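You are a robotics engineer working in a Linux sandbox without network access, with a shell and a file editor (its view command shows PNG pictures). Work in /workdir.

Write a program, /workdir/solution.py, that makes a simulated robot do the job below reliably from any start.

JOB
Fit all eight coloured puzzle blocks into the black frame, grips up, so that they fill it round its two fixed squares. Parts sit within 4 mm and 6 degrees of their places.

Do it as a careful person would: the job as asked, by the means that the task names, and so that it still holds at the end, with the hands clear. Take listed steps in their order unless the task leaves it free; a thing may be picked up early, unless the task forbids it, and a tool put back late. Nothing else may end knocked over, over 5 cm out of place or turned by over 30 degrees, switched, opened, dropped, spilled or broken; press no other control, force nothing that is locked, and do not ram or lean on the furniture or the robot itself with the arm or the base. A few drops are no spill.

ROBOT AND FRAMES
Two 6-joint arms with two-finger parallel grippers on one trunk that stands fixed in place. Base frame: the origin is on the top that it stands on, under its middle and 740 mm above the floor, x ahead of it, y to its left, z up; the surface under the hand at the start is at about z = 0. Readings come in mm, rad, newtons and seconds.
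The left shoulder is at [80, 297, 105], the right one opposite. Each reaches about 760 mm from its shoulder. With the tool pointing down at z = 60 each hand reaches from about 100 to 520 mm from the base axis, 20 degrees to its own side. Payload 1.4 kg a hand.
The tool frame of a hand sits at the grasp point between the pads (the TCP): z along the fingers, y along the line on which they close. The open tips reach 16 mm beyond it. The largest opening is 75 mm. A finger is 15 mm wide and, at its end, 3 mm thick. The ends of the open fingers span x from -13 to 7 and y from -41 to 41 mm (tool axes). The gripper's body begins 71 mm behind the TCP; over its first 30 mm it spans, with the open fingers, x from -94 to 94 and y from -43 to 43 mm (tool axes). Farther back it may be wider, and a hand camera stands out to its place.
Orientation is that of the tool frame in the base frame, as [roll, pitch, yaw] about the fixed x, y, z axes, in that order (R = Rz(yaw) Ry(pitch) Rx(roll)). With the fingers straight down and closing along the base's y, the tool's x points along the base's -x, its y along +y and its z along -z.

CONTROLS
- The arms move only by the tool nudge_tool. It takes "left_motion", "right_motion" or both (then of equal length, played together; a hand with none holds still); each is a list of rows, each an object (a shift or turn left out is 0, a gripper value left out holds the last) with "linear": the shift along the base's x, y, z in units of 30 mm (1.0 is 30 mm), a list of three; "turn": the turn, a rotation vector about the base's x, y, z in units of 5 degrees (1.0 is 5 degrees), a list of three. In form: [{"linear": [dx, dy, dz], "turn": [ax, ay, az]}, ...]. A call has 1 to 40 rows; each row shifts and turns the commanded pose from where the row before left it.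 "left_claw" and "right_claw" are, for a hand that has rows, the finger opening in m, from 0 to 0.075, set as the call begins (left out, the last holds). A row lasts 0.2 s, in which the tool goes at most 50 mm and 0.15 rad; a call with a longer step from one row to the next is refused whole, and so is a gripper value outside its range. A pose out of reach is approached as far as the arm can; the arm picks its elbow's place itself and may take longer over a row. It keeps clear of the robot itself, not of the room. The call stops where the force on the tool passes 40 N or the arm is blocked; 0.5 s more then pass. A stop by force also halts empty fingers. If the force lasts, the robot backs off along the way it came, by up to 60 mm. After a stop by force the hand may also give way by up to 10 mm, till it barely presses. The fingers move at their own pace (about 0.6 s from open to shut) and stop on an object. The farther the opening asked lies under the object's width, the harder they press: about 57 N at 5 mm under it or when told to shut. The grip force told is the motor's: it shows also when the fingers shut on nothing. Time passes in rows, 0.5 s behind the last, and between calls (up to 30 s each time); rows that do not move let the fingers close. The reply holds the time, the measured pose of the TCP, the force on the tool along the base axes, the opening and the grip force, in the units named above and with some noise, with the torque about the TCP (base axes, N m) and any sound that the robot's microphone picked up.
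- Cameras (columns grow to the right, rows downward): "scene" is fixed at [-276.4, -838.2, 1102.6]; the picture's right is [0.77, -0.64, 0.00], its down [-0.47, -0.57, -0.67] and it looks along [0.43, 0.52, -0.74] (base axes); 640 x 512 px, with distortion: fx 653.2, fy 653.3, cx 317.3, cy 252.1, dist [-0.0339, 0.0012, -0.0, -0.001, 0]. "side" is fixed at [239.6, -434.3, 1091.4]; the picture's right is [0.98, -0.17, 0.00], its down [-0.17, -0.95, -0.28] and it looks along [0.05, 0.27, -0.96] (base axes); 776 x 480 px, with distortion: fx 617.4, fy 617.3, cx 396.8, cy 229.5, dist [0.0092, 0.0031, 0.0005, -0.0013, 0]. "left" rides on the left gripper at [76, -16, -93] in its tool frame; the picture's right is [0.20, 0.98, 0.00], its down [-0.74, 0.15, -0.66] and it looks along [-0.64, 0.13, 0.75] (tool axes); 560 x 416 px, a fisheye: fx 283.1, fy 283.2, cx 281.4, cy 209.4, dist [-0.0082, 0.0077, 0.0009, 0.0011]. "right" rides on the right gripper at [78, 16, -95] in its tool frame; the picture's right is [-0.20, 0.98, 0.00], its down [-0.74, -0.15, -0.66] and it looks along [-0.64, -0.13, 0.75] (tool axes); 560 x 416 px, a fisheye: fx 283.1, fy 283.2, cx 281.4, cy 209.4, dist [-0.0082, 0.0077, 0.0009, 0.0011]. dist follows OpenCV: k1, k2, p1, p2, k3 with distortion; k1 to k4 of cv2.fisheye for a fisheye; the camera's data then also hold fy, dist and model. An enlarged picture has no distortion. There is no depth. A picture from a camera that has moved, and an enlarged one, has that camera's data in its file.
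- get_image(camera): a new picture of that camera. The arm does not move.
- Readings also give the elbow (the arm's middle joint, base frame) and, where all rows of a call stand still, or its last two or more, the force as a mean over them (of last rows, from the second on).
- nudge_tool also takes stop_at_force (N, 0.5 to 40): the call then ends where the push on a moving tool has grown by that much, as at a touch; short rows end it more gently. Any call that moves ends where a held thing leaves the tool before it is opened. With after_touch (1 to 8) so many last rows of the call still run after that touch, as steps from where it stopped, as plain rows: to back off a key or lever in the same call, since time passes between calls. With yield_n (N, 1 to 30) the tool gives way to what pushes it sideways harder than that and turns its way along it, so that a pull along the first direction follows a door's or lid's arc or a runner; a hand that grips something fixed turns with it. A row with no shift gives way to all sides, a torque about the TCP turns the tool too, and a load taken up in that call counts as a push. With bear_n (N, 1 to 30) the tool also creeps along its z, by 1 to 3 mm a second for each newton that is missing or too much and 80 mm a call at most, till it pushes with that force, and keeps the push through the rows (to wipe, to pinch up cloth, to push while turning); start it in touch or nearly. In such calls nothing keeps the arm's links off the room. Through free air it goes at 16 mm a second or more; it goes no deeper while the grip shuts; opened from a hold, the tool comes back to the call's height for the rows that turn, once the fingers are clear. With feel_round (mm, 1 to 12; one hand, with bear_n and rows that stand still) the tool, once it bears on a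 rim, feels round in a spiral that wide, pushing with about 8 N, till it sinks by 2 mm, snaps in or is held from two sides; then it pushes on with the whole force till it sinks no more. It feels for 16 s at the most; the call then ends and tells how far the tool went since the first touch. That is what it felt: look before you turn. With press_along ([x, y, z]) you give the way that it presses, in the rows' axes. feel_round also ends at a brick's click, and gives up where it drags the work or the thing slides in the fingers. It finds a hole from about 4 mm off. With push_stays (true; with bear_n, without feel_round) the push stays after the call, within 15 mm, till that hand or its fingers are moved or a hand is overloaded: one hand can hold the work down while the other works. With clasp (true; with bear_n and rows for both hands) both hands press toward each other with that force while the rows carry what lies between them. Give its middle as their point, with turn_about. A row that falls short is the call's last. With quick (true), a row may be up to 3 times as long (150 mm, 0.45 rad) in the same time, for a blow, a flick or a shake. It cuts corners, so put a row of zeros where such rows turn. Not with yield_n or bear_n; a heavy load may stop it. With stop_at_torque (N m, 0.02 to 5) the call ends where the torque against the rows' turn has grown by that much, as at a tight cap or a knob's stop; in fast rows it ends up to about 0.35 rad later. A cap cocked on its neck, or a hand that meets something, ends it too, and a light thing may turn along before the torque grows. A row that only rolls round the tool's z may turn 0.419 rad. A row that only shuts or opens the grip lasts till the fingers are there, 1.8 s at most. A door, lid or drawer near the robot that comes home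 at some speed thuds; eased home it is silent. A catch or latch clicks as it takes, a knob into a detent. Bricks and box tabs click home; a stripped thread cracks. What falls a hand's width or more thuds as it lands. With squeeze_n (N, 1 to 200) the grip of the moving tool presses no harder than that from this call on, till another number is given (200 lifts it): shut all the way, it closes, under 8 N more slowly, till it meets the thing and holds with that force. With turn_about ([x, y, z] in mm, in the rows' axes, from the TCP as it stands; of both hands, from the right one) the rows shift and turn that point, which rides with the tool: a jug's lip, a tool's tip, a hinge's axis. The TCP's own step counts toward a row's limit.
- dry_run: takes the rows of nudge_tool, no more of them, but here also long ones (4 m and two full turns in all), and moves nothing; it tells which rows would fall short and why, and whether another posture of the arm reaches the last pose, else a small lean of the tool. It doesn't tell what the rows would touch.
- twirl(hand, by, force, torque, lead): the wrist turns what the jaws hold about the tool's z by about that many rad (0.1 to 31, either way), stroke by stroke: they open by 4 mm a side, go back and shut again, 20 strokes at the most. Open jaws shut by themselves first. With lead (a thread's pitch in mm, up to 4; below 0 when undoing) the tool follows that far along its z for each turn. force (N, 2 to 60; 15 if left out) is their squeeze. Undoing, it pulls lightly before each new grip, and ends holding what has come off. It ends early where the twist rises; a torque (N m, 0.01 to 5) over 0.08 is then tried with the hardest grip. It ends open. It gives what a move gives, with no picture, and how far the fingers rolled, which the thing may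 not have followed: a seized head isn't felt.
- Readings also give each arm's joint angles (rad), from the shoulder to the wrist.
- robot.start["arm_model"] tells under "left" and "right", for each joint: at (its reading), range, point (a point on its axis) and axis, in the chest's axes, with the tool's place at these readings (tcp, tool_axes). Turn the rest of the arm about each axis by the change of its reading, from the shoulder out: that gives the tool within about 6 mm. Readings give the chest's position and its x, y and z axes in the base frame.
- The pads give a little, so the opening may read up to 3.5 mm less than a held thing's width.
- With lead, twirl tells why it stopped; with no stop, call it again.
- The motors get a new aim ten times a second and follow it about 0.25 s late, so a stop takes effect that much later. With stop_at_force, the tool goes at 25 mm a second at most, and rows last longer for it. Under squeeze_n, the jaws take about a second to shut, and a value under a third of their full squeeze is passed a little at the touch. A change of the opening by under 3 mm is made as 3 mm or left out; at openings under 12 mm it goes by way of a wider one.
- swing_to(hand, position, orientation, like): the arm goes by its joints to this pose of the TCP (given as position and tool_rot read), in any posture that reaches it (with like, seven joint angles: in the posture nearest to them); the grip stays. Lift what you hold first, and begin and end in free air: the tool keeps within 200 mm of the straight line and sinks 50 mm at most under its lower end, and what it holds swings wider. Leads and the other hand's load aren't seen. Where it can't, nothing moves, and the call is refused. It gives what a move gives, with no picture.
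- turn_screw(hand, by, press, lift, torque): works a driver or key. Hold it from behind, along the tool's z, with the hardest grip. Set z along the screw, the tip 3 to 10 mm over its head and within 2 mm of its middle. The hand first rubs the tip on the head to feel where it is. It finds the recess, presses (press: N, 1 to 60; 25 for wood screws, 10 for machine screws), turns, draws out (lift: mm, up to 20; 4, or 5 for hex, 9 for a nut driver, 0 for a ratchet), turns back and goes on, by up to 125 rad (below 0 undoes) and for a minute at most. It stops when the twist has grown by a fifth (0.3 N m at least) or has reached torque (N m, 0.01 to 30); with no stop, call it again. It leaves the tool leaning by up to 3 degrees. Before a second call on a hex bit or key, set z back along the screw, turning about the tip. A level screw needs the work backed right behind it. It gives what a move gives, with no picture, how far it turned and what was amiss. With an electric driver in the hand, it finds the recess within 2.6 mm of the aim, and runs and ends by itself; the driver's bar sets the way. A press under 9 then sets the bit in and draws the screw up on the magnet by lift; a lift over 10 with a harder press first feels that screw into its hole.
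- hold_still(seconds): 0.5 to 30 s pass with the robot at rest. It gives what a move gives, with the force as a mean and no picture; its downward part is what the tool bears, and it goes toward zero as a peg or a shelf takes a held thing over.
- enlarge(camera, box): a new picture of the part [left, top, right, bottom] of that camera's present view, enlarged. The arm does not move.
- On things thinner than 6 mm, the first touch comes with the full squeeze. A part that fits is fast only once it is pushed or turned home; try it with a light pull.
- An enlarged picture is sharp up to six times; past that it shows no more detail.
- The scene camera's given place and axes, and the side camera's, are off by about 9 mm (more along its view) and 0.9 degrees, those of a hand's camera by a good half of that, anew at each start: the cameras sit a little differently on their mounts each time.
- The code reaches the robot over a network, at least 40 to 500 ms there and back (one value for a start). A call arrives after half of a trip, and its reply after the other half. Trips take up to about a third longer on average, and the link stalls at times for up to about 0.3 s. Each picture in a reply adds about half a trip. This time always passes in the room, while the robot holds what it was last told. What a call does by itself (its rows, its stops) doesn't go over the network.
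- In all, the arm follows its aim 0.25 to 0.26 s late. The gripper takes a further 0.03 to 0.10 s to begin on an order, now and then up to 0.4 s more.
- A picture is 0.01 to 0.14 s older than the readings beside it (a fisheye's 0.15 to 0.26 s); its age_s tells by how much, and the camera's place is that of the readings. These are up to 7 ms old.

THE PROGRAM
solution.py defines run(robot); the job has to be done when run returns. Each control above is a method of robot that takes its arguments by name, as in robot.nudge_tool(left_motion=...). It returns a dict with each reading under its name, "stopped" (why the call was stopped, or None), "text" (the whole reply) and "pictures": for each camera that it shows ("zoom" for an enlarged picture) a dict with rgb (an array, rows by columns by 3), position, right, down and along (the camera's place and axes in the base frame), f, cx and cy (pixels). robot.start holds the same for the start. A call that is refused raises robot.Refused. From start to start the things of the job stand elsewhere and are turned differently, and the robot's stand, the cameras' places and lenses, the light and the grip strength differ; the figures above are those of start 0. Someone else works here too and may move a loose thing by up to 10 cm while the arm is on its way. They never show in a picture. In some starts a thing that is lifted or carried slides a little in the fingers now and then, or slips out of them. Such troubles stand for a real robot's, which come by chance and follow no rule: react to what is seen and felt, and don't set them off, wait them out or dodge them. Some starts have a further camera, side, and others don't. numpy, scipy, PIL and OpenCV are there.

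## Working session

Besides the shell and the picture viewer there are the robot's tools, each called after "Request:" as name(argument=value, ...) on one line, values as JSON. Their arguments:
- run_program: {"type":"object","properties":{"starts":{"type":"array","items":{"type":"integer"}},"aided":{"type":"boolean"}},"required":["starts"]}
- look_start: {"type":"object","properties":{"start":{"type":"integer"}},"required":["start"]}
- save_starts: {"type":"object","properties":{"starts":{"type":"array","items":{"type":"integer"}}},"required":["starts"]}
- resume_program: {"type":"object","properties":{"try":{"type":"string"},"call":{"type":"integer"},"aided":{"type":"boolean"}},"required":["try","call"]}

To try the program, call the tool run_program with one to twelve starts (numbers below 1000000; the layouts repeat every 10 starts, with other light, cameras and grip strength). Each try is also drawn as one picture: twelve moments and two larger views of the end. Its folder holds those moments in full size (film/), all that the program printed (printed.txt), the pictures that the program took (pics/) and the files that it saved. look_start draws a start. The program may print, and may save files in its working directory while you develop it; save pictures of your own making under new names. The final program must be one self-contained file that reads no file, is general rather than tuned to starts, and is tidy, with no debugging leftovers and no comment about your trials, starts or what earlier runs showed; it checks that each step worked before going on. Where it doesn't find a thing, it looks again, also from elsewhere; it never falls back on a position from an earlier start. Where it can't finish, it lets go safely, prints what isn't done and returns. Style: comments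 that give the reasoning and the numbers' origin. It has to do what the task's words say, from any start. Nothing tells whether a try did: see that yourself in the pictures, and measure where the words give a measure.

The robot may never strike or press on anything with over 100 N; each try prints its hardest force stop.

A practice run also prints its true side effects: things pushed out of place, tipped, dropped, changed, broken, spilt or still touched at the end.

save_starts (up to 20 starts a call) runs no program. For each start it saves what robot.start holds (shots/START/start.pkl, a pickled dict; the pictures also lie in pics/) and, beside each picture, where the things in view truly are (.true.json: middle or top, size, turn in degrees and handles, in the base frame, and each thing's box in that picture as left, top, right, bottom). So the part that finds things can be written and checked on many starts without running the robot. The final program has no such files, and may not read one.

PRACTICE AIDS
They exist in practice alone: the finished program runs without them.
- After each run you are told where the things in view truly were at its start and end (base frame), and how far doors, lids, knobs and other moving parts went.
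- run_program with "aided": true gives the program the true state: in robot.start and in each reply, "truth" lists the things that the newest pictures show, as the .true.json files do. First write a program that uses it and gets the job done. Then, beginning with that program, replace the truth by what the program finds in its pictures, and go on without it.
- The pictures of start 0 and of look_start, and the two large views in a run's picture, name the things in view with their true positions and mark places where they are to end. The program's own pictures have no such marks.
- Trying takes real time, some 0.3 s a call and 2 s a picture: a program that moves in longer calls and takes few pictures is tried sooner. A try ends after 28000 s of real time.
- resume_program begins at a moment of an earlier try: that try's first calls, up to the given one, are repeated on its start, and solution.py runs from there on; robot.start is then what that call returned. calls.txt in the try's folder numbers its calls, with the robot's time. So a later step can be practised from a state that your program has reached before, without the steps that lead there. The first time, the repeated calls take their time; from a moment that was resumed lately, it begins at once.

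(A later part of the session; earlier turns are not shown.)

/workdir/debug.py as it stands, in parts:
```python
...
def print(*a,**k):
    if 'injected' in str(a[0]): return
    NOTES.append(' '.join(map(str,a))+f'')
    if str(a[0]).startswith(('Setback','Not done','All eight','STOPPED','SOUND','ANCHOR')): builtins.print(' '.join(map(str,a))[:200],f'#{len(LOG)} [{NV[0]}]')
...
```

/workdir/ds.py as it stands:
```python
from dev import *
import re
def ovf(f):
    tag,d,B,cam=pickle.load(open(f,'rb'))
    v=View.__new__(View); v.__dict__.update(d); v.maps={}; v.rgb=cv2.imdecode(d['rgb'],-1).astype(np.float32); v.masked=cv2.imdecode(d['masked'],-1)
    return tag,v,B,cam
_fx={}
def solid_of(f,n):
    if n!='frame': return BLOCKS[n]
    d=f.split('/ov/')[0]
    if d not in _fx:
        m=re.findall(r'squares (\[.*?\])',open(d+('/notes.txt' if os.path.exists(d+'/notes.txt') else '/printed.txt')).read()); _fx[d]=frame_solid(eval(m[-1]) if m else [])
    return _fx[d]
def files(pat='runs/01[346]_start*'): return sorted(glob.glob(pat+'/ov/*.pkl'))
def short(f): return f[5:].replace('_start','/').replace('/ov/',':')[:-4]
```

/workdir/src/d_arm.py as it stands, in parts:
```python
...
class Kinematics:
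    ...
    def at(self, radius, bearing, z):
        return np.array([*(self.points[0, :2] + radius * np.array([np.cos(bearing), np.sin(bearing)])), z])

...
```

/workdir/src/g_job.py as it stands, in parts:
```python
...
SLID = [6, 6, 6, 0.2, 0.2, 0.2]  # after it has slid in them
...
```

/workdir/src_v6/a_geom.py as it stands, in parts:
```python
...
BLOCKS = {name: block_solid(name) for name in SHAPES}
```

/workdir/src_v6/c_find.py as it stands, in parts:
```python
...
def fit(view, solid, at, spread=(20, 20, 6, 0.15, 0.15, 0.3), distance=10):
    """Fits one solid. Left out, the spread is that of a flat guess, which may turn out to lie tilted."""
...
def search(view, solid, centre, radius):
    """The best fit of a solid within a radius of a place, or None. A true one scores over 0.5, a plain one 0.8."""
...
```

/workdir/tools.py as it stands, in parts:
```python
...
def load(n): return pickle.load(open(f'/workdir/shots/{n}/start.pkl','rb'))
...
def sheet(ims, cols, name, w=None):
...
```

```bash
cd /workdir; cat src/c_find.py; cat src/e_eye.py
```

```text
# ---------------------------------------------------------------- finding a part anywhere in a picture
PIXEL = 2.0  # the grain of the view from above: about that of the scene camera on the table
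TILE = 200  # it is searched in tiles, within each of which the parts are seen from much the same side


def from_above(view, name, centre, half, z):
    """The likeness map as seen from above on the height z, and where the picture covers it."""
    steps = np.arange(-half, half + 1) * PIXEL
    x, y = np.meshgrid(centre[0] + steps, centre[1] + steps)
    pixels = view.project(moved(inverse(view.pose), np.dstack([x, y, np.full_like(x, z)])))
    seen, likeness = view.shows(pixels), sample(view.likeness(name), pixels)
    if name == "white":
        # White is as light as the table: what marks it is a light strip narrower than 30 mm.
        disc = cv2.getStructuringElement(cv2.MORPH_ELLIPSE, (15, 15))
        likeness = ramp(cv2.morphologyEx(likeness, cv2.MORPH_TOPHAT, disc), 0.03, 0.25)
    return likeness, seen


def stencil(solid, yaw, slant, half, level):
    """Weights that give 1 for the solid's silhouette on a clear ground and 0 for any even ground."""
    corners = moved(pose(turn=yaw * UP), solid.corners)
    if solid.name == "white":
        corners = corners[:, 1::2]  # only its top faces are light
    flat = (corners[..., :2] + (corners[..., 2:] - level) * slant) / PIXEL + half
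    inside = np.zeros((2 * half + 1,) * 2, np.uint8)
    for box in flat:
        cv2.fillConvexPoly(inside, cv2.convexHull(np.int32(box * 16)), 1, shift=4)
    ring = cv2.dilate(inside, np.ones((7, 7), np.uint8)) - inside
    return np.float32(inside / inside.sum() - ring / ring.sum())


def guesses(view, solid, centre, radius, z):
    """Flat poses on the height z that the picture suggests for a solid, the best first."""
    reach = round((np.abs(solid.boxes).max() * 1.42 + 20) / PIXEL)
    half, eye, found = round(TILE / 2 / PIXEL), view.pose[:3, 3], []
    count = int(np.ceil(2 * radius / TILE))
    for tile in itertools.product((np.arange(count) - (count - 1) / 2) * TILE, repeat=2):
        middle = centre[:2] + np.array(tile)
        likeness, seen = from_above(view, solid.name, middle, half + reach, z + THICK)
        slant = (middle - eye[:2]) / (eye[2] - z)
        if (likeness * seen).sum() * PIXEL ** 2 < CELL ** 2:
            continue  # not even one cell of that colour
        likeness[~seen] = 0.25  # what is hidden speaks neither for nor against
        slant /= max(1, np.linalg.norm(slant) / 2)
        # From one turn to the next, the solid's far ends move by half a cell.
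        for yaw in np.radians(np.arange(0, 180, 6) if solid.name == "frame" else np.arange(0, 360, 12)):
            scores = cv2.matchTemplate(likeness, stencil(solid, yaw, slant, reach, THICK), cv2.TM_CCORR)
            _, score, _, spot = cv2.minMaxLoc(scores)
            found.append((score, yaw, middle + (np.array(spot) - half) * PIXEL))
    kept = []
    for score, yaw, place in sorted(found, key=lambda guess: -guess[0]):
        if score > 0.3 and all(np.linalg.norm(place - p) > 15 or np.cos(yaw - a) < 0.9 for _, a, p in kept):
            kept.append((score, yaw, place))
    return [(score, pose([*place, z], yaw * UP)) for score, yaw, place in kept]


def reaches_for(view, point, distance):
    """For something up to a distance off at a point: the search lengths in pixels, coarse and fine."""
    per_mm = view.focal[0] / np.linalg.norm(point - view.pose[:3, 3])
    coarse = [round(distance * per_mm * 0.7 ** k) + 2 for k in range(9) if distance * 0.7 ** k > 1.8]
    return coarse, [round(4 * per_mm) + 1, 3, 2, 2]


def fit(view, solid, at, spread=(20, 20, 6, 0.15, 0.15, 0.3), distance=10):
    """Fits one solid. Left out, the spread is that of a flat guess, which may turn out to lie tilted."""
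    body = Body(solid, at, spread)
    coarse, fine = reaches_for(view, at[:3, 3], distance)
    refine(view, [body], coarse, coarse=True)
    rivals = [body]
    if solid.name == "white":
        # Its sides are light as well, so the edge at their foot may have been taken for the top's.
        rivals.append(copy.copy(body))
        rivals[1].at = body.at @ pose((THICK - FOOT) * UP)
    for rival in rivals:
        refine(view, [rival], fine)
    body = max(rivals, key=lambda rival: rival.support)
    # Folds and shadows offer edges anywhere, so the outline has to be of the right colour as well. The white block
    # on the light table has hardly any outline; it passes where nine in ten of many edge samples fit.
    coloured = match_edges(view, view.pose, [body], fine[0] // 3 + 1, coarse=True)[0][3]
    sure = ramp(body.support, 0.8, 0.95) * (body.seen > 60)
    body.score = min(body.support, max(coloured.sum() / max(len(coloured), 20), sure))
    return body


def search(view, solid, centre, radius):
    """The best fit of a solid within a radius of a place, or None. A true one scores over 0.5, a plain one 0.8."""
    best = None
    for _, at in guesses(view, solid, centre, radius, FLOOR_Z if solid.name == "frame" else BOARD_Z)[:5]:
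        body = fit(view, solid, at)
        if best is None or body.score > best.score:
            best = body
        if best.score > 0.8:
            break
    return best


# ---------------------------------------------------------------- the hand's camera
# The fingers in the tool's frame, as the hand's camera shows them; y counts from the pad outward.
TIP_X, TIP_Y, TIP_Z = 5.5, 1.5, 16.0  # the middle of a fingertip's edge toward the camera
# Cuts through a finger: z, x of its back, y of its inner and outer face.
FINGER = [(16, -5.5, 0, 2.8), (0, -20, 0, 5.3), (-13, -30, 0.7, 7.4), (-33, -45, 2, 15.8),
          (-54, -60, 3.5, 24.5), (-66, -66, 4, 24.5)]
LENS_RIM = 0.97  # so far off its axis, the fisheye's picture turns black


class Eye:
    """The camera on a hand. Its pictures come placed by the arm's reading, with the hand masked out."""

    def __init__(self, robot, arm):
        self.robot, self.arm = robot, arm
        self.lens = View(robot.start["pictures"][arm.side])
        self.mount = inverse(arm.tool) @ self.lens.pose

    def look(self, points=None, margin=8):
        """The whole picture, or an enlarged one of the given points."""
        camera = self.arm.tool @ self.mount
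        if points is None:
            view = View(self.robot.get_image(camera=self.arm.side)["pictures"][self.arm.side])
            pixels = np.moveaxis(np.indices(view.size), 0, -1).transpose(1, 0, 2)
            view.masked[np.linalg.norm((pixels - view.centre) / view.focal, axis=2) > LENS_RIM] = 1
        else:
            pixels = self.lens.project(moved(inverse(camera), np.reshape(points, (-1, 3))))
            low = np.clip(pixels.min(0) - margin, 0, self.lens.size - 60)
            high = np.clip(pixels.max(0) + margin, low + 60, self.lens.size)
            box = [int(x) for x in (*low, *high)]
            view = View(self.robot.enlarge(camera=self.arm.side, box=box)["pictures"]["zoom"])
        view.pose = camera
        self.mask(view)
        return view

    def mask(self, view):
        """Blanks out the fingers and the gripper's body, whose edges would be taken for the parts'."""
        half, spare, pieces = self.arm.opening / 2, 0.9, []
        for side in (-1, 1):
            cuts = [[(x, side * (half + y), z + spare) for x in (back - spare, TIP_X + spare)
                     for y in (inner - spare, outer + spare)] for z, back, inner, outer in FINGER]
            pieces += [a + b for a, b in zip(cuts, cuts[1:])]
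        pieces += [list(itertools.product((-60, 9), (y, y + 10), (-61, -110))) for y in range(-60, 60, 10)]
        for piece in pieces:
            points = moved(inverse(self.mount), piece)
            points[:, 2] = np.maximum(points[:, 2], 8)
            cv2.fillConvexPoly(view.masked, cv2.convexHull(np.int32(view.project(points) * 4)), 1, shift=2)

    def fingertips(self, view, top):
        """The pixels of slim dark tips, in a band of the fingers' front plane that ends at z = top."""
        grain, half = 0.1, self.arm.opening / 2 + 35
        y, z = np.meshgrid(np.arange(-half, half, grain), np.arange(top, top - 40, -grain))
        pixels = view.project(moved(inverse(self.mount), np.dstack([np.full_like(y, TIP_X), y, z])))
        light = sample(cv2.GaussianBlur(view.rgb.max(2), (0, 0), 0.6), pixels)
        labels = cv2.connectedComponents(np.uint8(light < np.mean(np.percentile(light, [1, 60]))))[1]
        seen = []
        # A finger enters the band from the hand's side and touches none of its other borders.
        for label in set(labels[-1]) - {0, *labels[0], *labels[:, 0], *labels[:, -1]}:
            rows, columns = np.nonzero(labels == label)
            depth = (rows - rows.min()) * grain
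            if depth.max() > 12 and np.ptp(columns[depth < 4]) * grain < 9:
                column = round(columns[depth < 1.5].mean())
                seen.append((column, pixels[rows.min(), column]))
        return np.array([pixel for _, pixel in sorted(seen, key=lambda tip: tip[0])])

    def calibrate(self):
        """Shifts the camera's mount till the fingertips are where it sees them. Needs a light ground.

        The mount is some 5 mm off along each axis; the slanted view doubles that along the fingers."""
        half = self.arm.opening / 2 + TIP_Y
        tips = np.array([[TIP_X, -half, TIP_Z], [TIP_X, half, TIP_Z]])
        view = self.look(moved(self.arm.tool, list(itertools.product([TIP_X], (-half - 25, half + 25), (-25, 70)))))

        def misses(shift, seen):
            return (view.project(moved(inverse(self.mount), tips - shift)) - seen).ravel()
        for top in TIP_Z + 14 + np.array([0, 18, -18, 36, -36]):
            seen = self.fingertips(view, top)
            if len(seen) == 2:
                found = least_squares(misses, np.zeros(3), args=(seen,))
                if np.abs(found.fun).max() < 2.5 and np.linalg.norm(found.x) < 35:
                    self.mount = pose(found.x) @ self.mount
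                    return True
        return False
```

```bash
cd /workdir; grep -n "Setback\|NEAR\|TEXT\|STOPPED" runs/031_start76/notes.txt | cut -c1-330 | head -40; echo; grep -n "Setback\|NEAR\|TEXT\|STOPPED" runs/031_start78/notes.txt | cut -c1-330 | head -70; python3 -c "
import pickle,glob
for s in range(10):
    d=pickle.load(open(f'shots/{s}/start.pkl','rb')); print(s,d['left_position'],d['left_tool_rot'],d['left_joint angles'],d['right_position'])
print(d['arm_model']['left'])
"
```

```text
1:TEXT 1 ["left joints allow a turn about the tool's z of: [2.269, -1.92]"]
32:NEAR orange 401 86 49
68:Setback with the orange block: something is in the arm's way
174:NEAR red 319 77 -20
261:NEAR purple 149 8 56
357:NEAR blue 143 17 83
453:NEAR green 151 25 52
585:NEAR white 165 125 -33
728:NEAR yellow 394 81 -33
858:NEAR teal 341 78 -26

27:NEAR purple 174 111 62
45:Setback with the purple block: something is in the arm's way
48:Setback with the purple block: something is in the arm's way
51:Setback with the purple block: something is in the arm's way
54:Setback with the purple block: something is in the arm's way
57:Setback with the purple block: something is in the arm's way
60:Setback with the purple block: something is in the arm's way
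63:Setback with the purple block: something is in the arm's way
66:Setback with the purple block: something is in the arm's way
69:Setback with the purple block: something is in the arm's way
144:NEAR blue 389 86 -84
293:NEAR orange 153 -18 63
392:NEAR teal 153 117 74
519:Setback with the teal block: it is no longer where it was
702:Setback with the teal block: it is no longer where it was
907:Setback with the teal block: it is no longer where it was
990:NEAR green 201 74 -1
1082:NEAR yellow 360 76 -23
1158:Setback with the white block: it is no longer where it was
1225:NEAR white 154 -29 -33
1511:Setback with the teal block: it is no longer where it was
1844:Setback with the teal block: the hand does not get over its grip
2053:Setback with the teal block: it is no longer where it was
2265:Setback with the teal block: it is no longer where it was
2480:Setback with the teal block: it is no longer where it was
2697:Setback with the teal block: it is no longer where it was
0 [301.9, 242.6, 177.9] [-3.0, 0.485, -3.114] [0.169, -0.368, 0.0, 1.948, 1.059, 1.524, 0.176] [397.6, -293.7, 124.1]
1 [299.1, 243.3, 128.0] [-3.131, -0.01, 3.133] [0.192, 0.07, 0.0, 1.744, 1.335, 1.559, 0.183] [398.9, -294.6, 121.0]
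2 [299.7, 241.8, 114.3] [-3.128, -0.007, 3.134] [0.194, 0.07, 0.0, 1.796, 1.279, 1.555, 0.188] [165.5, -535.8, 121.3]
3 [397.8, 294.1, 112.7] [-3.131, -0.009, -3.135] [0.01, 0.438, 0.0, 1.34, 1.372, 1.56, 0.017] [398.7, -293.6, 121.3]
4 [299.2, 242.1, 119.6] [-3.128, -0.009, 3.137] [0.194, 0.07, 0.0, 1.777, 1.3, 1.555, 0.188] [399.0, -294.6, 122.1]
5 [302.0, 243.1, 178.2] [-3.004, 0.487, -3.117] [0.171, -0.368, 0.0, 1.948, 1.059, 1.527, 0.173] [157.2, -538.1, 124.5]
6 [299.7, 242.7, 123.7] [-3.131, -0.009, 3.131] [0.194, 0.072, 0.0, 1.758, 1.318, 1.559, 0.185] [398.0, -293.8, 121.8]
7 [300.0, 242.7, 134.9] [-3.133, -0.008, 3.133] [0.194, 0.073, 0.0, 1.712, 1.363, 1.56, 0.185] [397.9, -294.1, 121.3]
8 [302.3, 242.6, 178.5] [-3.001, 0.489, -3.115] [0.169, -0.368, 0.0, 1.946, 1.058, 1.524, 0.175] [397.9, -293.1, 123.9]
9 [298.9, 242.6, 125.2] [-3.129, -0.012, 3.133] [0.194, 0.072, 0.0, 1.752, 1.326, 1.557, 0.185] [398.7, -293.5, 121.8]
{'at': [0.19426, 0.07156, 0.0, 1.75283, 1.3268, 1.55718, 0.18483], 'range': [[-2.58309, 3.01942], [-1.53589, 2.05949], [0.0, 0.0], [0.03491, 3.05433], [-1.53589, 1.53589], [0.03491, 3.10669], [-2.05949, 2.05949]], 'point': [[60.0, 300.0, -40.9], [79.6, 296.1, 0.0], [79.6, 296.1, 0.0], [98.1, 292.5, 263.4], [345.6, 243.8, 260.0], [383.7, 236.3, 185.6], [344.5, 243.6, 150.7]], 'axis': [[0.0, 0.0, -1.0], [0.193, 0.9812, 0.0], [0.0, 0.0, 0.0], [0.193, 0.9812, 0.0], [0.193, 0.9812, 0.0], [0.9812, -0.193, -0.0096], [0.012, 0.0115, 0.9999]], 'slides': [False, False, False, False, False, False, False], 'tcp': [298.9, 242.5, 20.2], 'tool_axes': [[-0.9999, 0.0094, 0.0119], [0.0093, 0.9999, -0.0116], [-0.012, -0.0115, -0.9999]]}
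```

```bash
cd /workdir; cat tools.py | head -40; python3 -c "
import cv2,numpy as np,pickle
ims=[pickle.load(open(f'shots/{s}/start.pkl','rb'))['pictures']['scene']['rgb'] for s in range(10)]
ims=[cv2.resize(i,(480,384)) for i in ims]+[np.zeros((384,480,3),np.uint8)]*2
cv2.imwrite('view/all10.png',np.vstack([np.hstack(ims[i:i+4]) for i in (0,4,8)])[...,::-1])
"; sed -n 28,72p runs/031_start76/notes.txt | cut -c1-250
```

```text
import pickle, json, numpy as np, cv2
def load(n): return pickle.load(open(f'/workdir/shots/{n}/start.pkl','rb'))
def truth(n):
    import glob
    out={}
    for f in glob.glob(f'/workdir/shots/{n}/pics/*.true.json'):
        for t in json.load(open(f))['things']:
            out[(t['name'],tuple(t['centre']))]=t
    return list(out.values())
def sheet(ims, cols, name, w=None):
    H=max(i.shape[0] for i in ims); W=max(i.shape[1] for i in ims)
    rows=(len(ims)+cols-1)//cols
    o=np.zeros((rows*H,cols*W,3),np.uint8)
    for k,i in enumerate(ims):
        r,c=divmod(k,cols); o[r*H:r*H+i.shape[0],c*W:c*W+i.shape[1]]=i
    if w: o=cv2.resize(o,(w,int(o.shape[0]*w/o.shape[1])),interpolation=cv2.INTER_AREA)
    cv2.imwrite(name,o[...,::-1])
      go [ 0.14 -6.72 -8.54  2.92 -0.57  4.06] [ 1.49  0.63  3.24 -0.4   0.58 -0.2 ] #28
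   [7] close ora 0.94/177
held [-0.14 -0.16  0.29 -0.13  0.41 -0.21] #29
      dry 401.19 85.98 [ 1.59  0.68  1.28  1.2   1.59 -0.77] 8 every row is in reach #30
NEAR orange 401 86 49
      go [  1.49   4.83 -15.19   1.65   3.34  -0.95] [ 2.52  2.46  1.64 -0.47  0.24  0.12] #31
      go [ 1.28  1.84 -5.06 -5.5   3.31 -1.16] [ 1.86  1.89  0.33 -0.47  0.24  0.12] #32
      go [ 1.05  3.05 -8.39  9.52  1.92  6.82] [-0.06 -0.47  1.04  0.09 -0.24 -0.32] #33
      inch [ 0.   52.11  0.   -0.   -1.87  0.  ] [ 4.4  18.51 12.8  12.27  9.6  11.6 ] #33
      inch [ 0.   47.22  0.   -0.   -2.92  0.  ] [ 4.4  26.25 12.8  12.27  9.07 11.6 ] #34
      inch [ 0.   34.78  0.   -1.68 -0.    0.  ] [ 4.4  22.27 12.8  12.27  8.75 11.6 ] #35
      inch [ 0.   29.47  0.   -0.    0.    0.  ] [ 4.4  29.41 12.8   9.45  8.75 11.6 ] #36
      inch [ 0.   20.35  0.   -1.51 -0.   -0.  ] [ 4.4  30.66 12.8   9.45  8.75 11.6 ] #37
      inch [ 0.   13.53  0.   -0.   -0.    0.  ] [ 4.4  32.07 12.8  13.51  8.75 11.6 ] #38
      inch [ 0.   12.77  0.   -2.86 -2.1   0.  ] [ 4.4  35.14 12.8  13.51  8.75 11.6 ] #39
      go [  2.19 -10.12   6.72 -15.42   1.62  -1.53] [ 2.24  1.47  1.93 -0.81  0.72  0.18] #42
      go [ -1.24   2.25 -14.39  -0.39  -0.89   4.29] [ 3.4   0.13  2.14  0.04  0.71 -0.31] #43
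   [8] inspect 0.91 ora 0.91/194
   [9] close ora 0.81/211
      dry 405.29 86.64 [ 1.56  0.67  1.27  1.2   1.5  -0.8 ] 8 every row is in reach #46
BLOCK orange [ 80.79 105.52   5.85  -0.08   0.04  -2.35] True 0.00 [ 1.56  0.67  1.27  1.2   1.5  -0.8 ] #46
      go [  5.79   3.16 -10.7    9.     1.62   2.58] [ 2.05 -1.14  1.28  0.03 -0.12  0.17] #47
   [10] close ora 0.86/216
take 35 [2.82 2.8  1.87 0.51 1.02 0.3 ] #48
      go [ 1.36 -0.53  2.8  -6.37  1.01 -1.14] [ 0.82  0.43 -0.61 -0.21  0.12  0.16] #50
   [11] close ora 0.84/206
take 7 [0.93 1.91 0.69 0.24 0.12 0.21] #51
      inch [ 0.   20.88  0.   -4.27 11.39  0.  ] [ 4.4  18.49 12.8  12.49  9.6  11.6 ] #51
      inch [ 0.   20.11  0.    2.64  6.86  0.  ] [ 4.4  29.92 12.8   7.81 13.77 11.6 ] #52
      inch [0.   9.01 0.   2.86 9.49 0.  ] [ 4.4  29.93 12.8  11.99 17.57 11.6 ] #53
      inch [ 0.   -0.    0.    1.96  0.    0.  ] [ 4.4  30.25 12.8  16.25 16.81 11.6 ] #54
      inch [ 0.   -0.    0.   -0.   -0.    4.04] [ 4.4  30.25 12.8  14.58 16.81 11.6 ] #55
      inch [ 0.   -0.    0.    0.   -2.53 -0.  ] [ 4.4  30.25 12.8  14.58 16.81 12.07] #56
      inch [ 0. -0.  0.  0. -0. -0.] [ 4.4  30.25 12.8  14.58 13.95 12.07] #57
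at grip [ 0.17 -0.2   0.34  0.17  0.1   0.05] #57
gripped 11.80 #58
      go [-0.24 -8.73  1.32 -6.31  3.25 -5.39] [ 0.86  1.83  2.93 -0.69  0.41  0.34] #59
   [12] close ora 0.92/177
held [-0.29  0.93  0.3  -0.02 -0.06 -0.24] #60
      go [-1072.7     13.95   -11.56    -4.82    -2.89  1235.15] [ 382.74   15.51    2.     -4.21    5.98 -131.15] #62
Setback with the orange block: something is in the arm's way
      go [ -0.49 -13.36   3.11  -1.64   2.2    0.42] [ 0.21  0.39  4.43 -0.34  0.6  -0.01] #65
      go [  0.02  -5.51 -12.45   2.96   2.7    1.7 ] [ 2.64  0.23  4.2  -0.18  0.85 -0.05] #67
      go [-2.08 -8.01 -7.08  5.38  4.41  0.59] [ 1.42  1.17  3.85 -0.28  0.55 -0.12] #68
      inch [ 0.   71.85  0.   -0.    0.   -0.  ] [ 4.4  13.95 12.8  12.82  9.6  11.6 ] #68
```

View /workdir/view/all10.png

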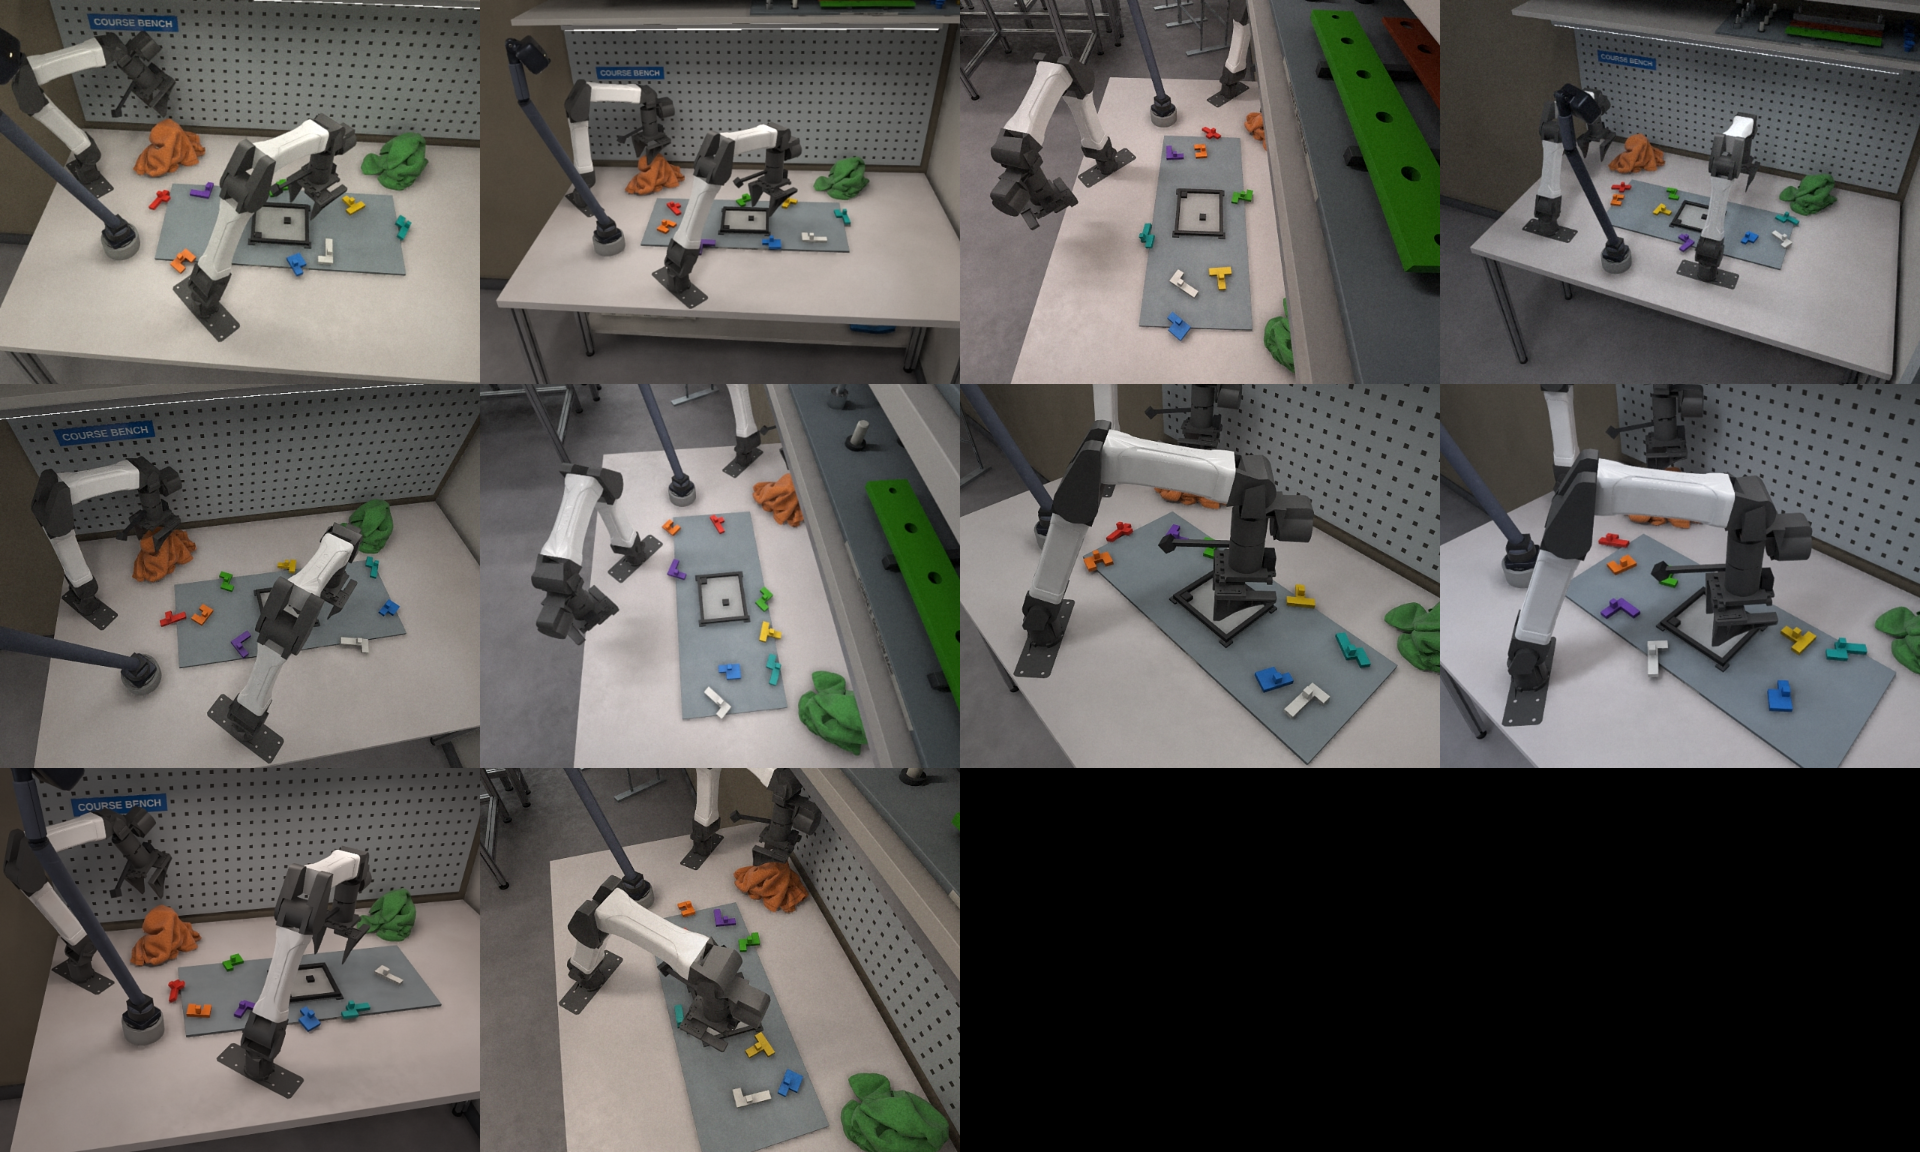

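```bash
cd /workdir; cat dev.py; sed -n 500,522p runs/031_start78/notes.txt | cut -c1-200; grep -n "^   \[" runs/031_start78/notes.txt | sed -n 60,75p | cut -c1-200; cat > t36.py <<'E'
from ds import *
import time
ims=[]
for k in (67,72,153):
    f=f'runs/031_start78/ov/{k:03d}.pkl'
    tag,v,B,cam=ovf(f); n,at,ex=B[0][:3]
    print(k,tag,n,ex[:3,3])
    for d in (15,20,25,30):
        b=fit(v,BLOCKS[n],ex,SLID,d); print('  ',d,round(b.support,2),b.seen,np.round(b.at[:3,3]-ex[:3,3],1))
    b=fit(v,BLOCKS[n],ex); print('  dflt',round(b.support,2),b.seen,np.round(b.at[:3,3]-ex[:3,3],1))
    t=time.time(); b=search(v,BLOCKS[n],ex[:3,3],50); print('  search',b and (round(b.support,2),round(b.score,2),b.seen,np.round(b.at[:3,3]-ex[:3,3],1)),time.time()-t)
    ims.append(cv2.imread(f.replace('.pkl','.jpg'))[...,::-1])
from tools import sheet
sheet(ims,3,'view/c3.png')
E
python3 t36.py
```

```text
import os
os.environ['OMP_NUM_THREADS']=os.environ['OPENBLAS_NUM_THREADS']='1'
import glob, time
from tools import *
def note(*a): pass
for _f in sorted(glob.glob('/workdir/src/[a-y]_*.py')): exec(compile(open(_f).read(),_f,'exec'))
np.set_printoptions(precision=3,suppress=True,linewidth=170)
def overlay(view,bodies,camera=None,z=1.5,gamma=.7):
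    camera=view.pose if camera is None else camera
    im=cv2.resize((255*(view.rgb/255)**gamma).astype(np.uint8),None,fx=z,fy=z,interpolation=cv2.INTER_CUBIC)
    m=cv2.resize(view.masked,im.shape[1::-1],interpolation=cv2.INTER_NEAREST)
    cv2.drawContours(im,cv2.findContours(m,cv2.RETR_LIST,cv2.CHAIN_APPROX_NONE)[0],-1,(0,255,255),1)
    for b in bodies:
        i,px,n,rim=visible_edges(view,camera,b,bodies,0)
        for u,r in zip(px,rim): cv2.circle(im,tuple(int(round(x)) for x in (u+.5)*z-.5),1,(255,0,255) if r else (255,255,0),-1)
    return im
def ov(run,n):
    f=glob.glob(f'/workdir/runs/{run:03d}_*/ov/{n:03d}.pkl')[0]; tag,d,B,cam=pickle.load(open(f,'rb'))
    v=View.__new__(View); v.__dict__.update(d); v.maps={}; v.rgb=cv2.imdecode(d['rgb'],-1).astype(np.float32); v.masked=cv2.imdecode(d['masked'],-1)
    return tag,v,B,cam
def fixed_of(run):
    import re
    t=open(glob.glob(f'/workdir/runs/{run:03d}_*/printed.txt')[0]).read(); m=re.findall(r'squares (\[.*?\])',t); return eval(m[-1]) if m else []
def bodies_of(run,B): return [Body(BLOCKS[n] if n!='frame' else frame_solid(fixed_of(run)),at,None,h) for n,at,ex,h,s,m in B]
def show(run,ns,z=1.5,cols=2,name='view/s.png'):
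    ims=[]
    for n in ns:
        tag,v,B,cam=ov(run,n); ims.append(overlay(v,bodies_of(run,B),cam,z))
    sheet(ims,cols,name)
      dry 135.31 109.12 [ 2.45 -0.51  2.61  1.05  1.75 -1.22] 18 right hand would fall short: row 14, 15, 16, 17, 18 (row 14: the arm would meet the robot's body; short by 8.0 mm and 0.157 rad; no cle
      dry 135.44 108.85 [ 1.48 -0.41  2.54  1.03  1.45  0.94] 17 right hand would fall short: row 13, 14, 15, 16, 17 (row 13: the arm would meet the robot's body; short by 6.0 mm and 0.087 rad; no cle
      dry 135.52 109.40 [ 1.59 -0.58  2.6   1.06  1.57  1.4 ] 19 right hand would fall short: row 15, 16, 17, 18, 19 (row 15: the arm would meet the robot's body; short by 8.0 mm and 0.157 rad; no cle
      dry 135.23 108.57 [ 2.24 -0.5   2.57  1.03  1.61 -1.09] 18 right hand would fall short: row 14, 15, 16, 17, 18 (row 14: the arm would meet the robot's body; short by 6.0 mm and 0.105 rad; no cle
      dry 135.63 109.68 [ 1.68 -0.6   2.6   1.07  1.65  1.5 ] 19 right hand would fall short: row 15, 16, 17, 18, 19 (row 15: the arm would meet the robot's body; short by 8.0 mm and 0.157 rad; no cle
      dry 135.14 108.29 [ 2.15 -0.55  2.58  1.03  1.54 -1.17] 18 right hand would fall short: row 14, 15, 16, 17, 18 (row 14: the arm would meet the robot's body; short by 6.0 mm and 0.105 rad; no cle
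      dry 135.75 109.95 [ 1.79 -0.6   2.59  1.09  1.72  1.6 ] 20 right hand would fall short: row 16, 17, 18, 19, 20 (row 16: the arm would meet the robot's body; short by 8.0 mm and 0.175 rad; no cle
      dry 135.07 108.01 [ 2.07 -0.58  2.59  1.04  1.47 -1.26] 17 right hand would fall short: row 13, 14, 15, 16, 17 (row 13: the arm would meet the robot's body; short by 6.0 mm and 0.105 rad; no cle
      dry 134.99 107.74 [ 1.97 -0.6   2.59  1.05  1.39 -1.35] 18 right hand would fall short: row 14, 15, 16, 17, 18 (row 14: the arm would meet the robot's body; short by 7.0 mm and 0.122 rad; no cle
      dry 135.32 108.85 [ 1.41 -0.52  2.61  1.04  1.43  1.22] 18 right hand would fall short: row 14, 15, 16, 17, 18 (row 14: the arm would meet the robot's body; short by 8.0 mm and 0.157 rad; no cle
      dry 135.42 109.13 [ 2.37 -0.4   2.55  1.03  1.73 -0.94] 17 right hand would fall short: row 13, 14, 15, 16, 17 (row 13: the arm would meet the robot's body; short by 5.0 mm and 0.087 rad; no cle
      dry 135.35 109.41 [ 1.6  -0.55  2.59  1.04  1.57  1.24] 18 right hand would fall short: row 14, 15, 16, 17, 18 (row 14: the arm would meet the robot's body; short by 6.0 mm and 0.122 rad; no cle
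      dry 135.40 108.56 [ 2.26 -0.54  2.59  1.04  1.61 -1.24] 18 right hand would fall short: row 14, 15, 16, 17, 18 (row 14: the arm would meet the robot's body; short by 6.0 mm and 0.122 rad; no cle
      dry 135.35 109.69 [ 1.69 -0.57  2.59  1.05  1.65  1.33] 18 right hand would fall short: row 14, 15, 16, 17, 18 (row 14: the arm would meet the robot's body; short by 6.0 mm and 0.122 rad; no cle
      dry 135.43 108.28 [ 2.17 -0.57  2.59  1.05  1.54 -1.33] 18 right hand would fall short: row 14, 15, 16, 17, 18 (row 14: the arm would meet the robot's body; short by 6.0 mm and 0.122 rad; no cle
rough [  -0.     -4.19   31.34 -108.6  -108.6   -31.14] 32.00 [ 2.32  0.18  2.25  1.19  1.81 -0.32] #482
BLOCK teal [  15.97 -169.94    0.42    0.04    0.06   -2.  ] False 32.00 [ 2.32  0.18  2.25  1.19  1.81 -0.32] #482
      go [ 1.21  6.02  2.2  -3.01 11.96 -4.86] [-0.15  1.79 -1.02 -0.59 -0.48  0.41] #483
   [67] close tea 0.37/110
Setback with the teal block: it is no longer where it was
      go [  0.11 -10.61  -7.17   0.8   -0.22   0.53] [ 0.56  0.72  2.48 -0.28  0.9  -0.25] #486
      go [-2.62  0.2  -5.91 -2.83  0.49 -0.6 ] [ 2.19  0.92  1.04 -0.05  0.49 -0.11] #489
   [68] inspect 0.73 fra 0.78/294
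374:   [60] inspect 0.92 tea 0.92/144
375:   [61] close tea 0.81/166
378:   [62] close tea 0.85/207
381:   [63] close tea 0.75/171
389:   [64] close tea 0.91/137
410:   [65] inspect 0.91 tea 0.91/95
411:   [66] close tea 0.92/166
518:   [67] close tea 0.37/110
522:   [68] inspect 0.73 fra 0.78/294
523:   [69] close fra 0.81/395
525:   [70] inspect 0.91 tea 0.91/95
526:   [71] close tea 0.91/178
701:   [72] close tea 0.41/98
705:   [73] inspect 0.71 fra 0.73/245
706:   [74] close fra 0.79/359
708:   [75] inspect 0.92 tea 0.92/105
67 close teal [  15.972 -169.941    0.42 ]
   15 0.37 110 [-7.9  2.1 -2. ]
   20 0.84 97 [-14.2 -11.9  -2.8]
   25 0.84 97 [-14.2 -11.9  -2.8]
   30 0.84 97 [-14.2 -11.9  -2.8]
  dflt 0.39 108 [-8.6  0.5 -2.1]
  search (np.float64(0.84), np.float64(0.84), 97, array([-14.2, -11.9,  -2.8])) 0.10164451599121094
72 close teal [  15.819 -169.899    0.185]
   15 0.41 98 [-8.6  0.3 -1.5]
   20 0.77 91 [-14.  -11.8  -2.3]
   25 0.85 93 [-14.  -11.8  -2.3]
   30 0.85 93 [-14.  -11.8  -2.3]
  dflt 0.39 107 [-8.6  0.3 -1.6]
  search (np.float64(0.85), np.float64(0.85), 93, array([-14. , -11.8,  -2.3])) 0.06651473045349121
153 close teal [  15.5   -169.295    0.029]
   15 0.39 107 [-8.1 -0.2 -1.4]
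   20 0.78 130 [-15.7 -12.2  -3.9]
   25 0.85 96 [-13.7 -12.6  -2.4]
   30 0.84 97 [-13.7 -12.6  -2.4]
  dflt 0.39 107 [-8.1 -0.2 -1.5]
  search (np.float64(0.85), np.float64(0.85), 96, array([-13.7, -12.6,  -2.4])) 0.08670997619628906
```

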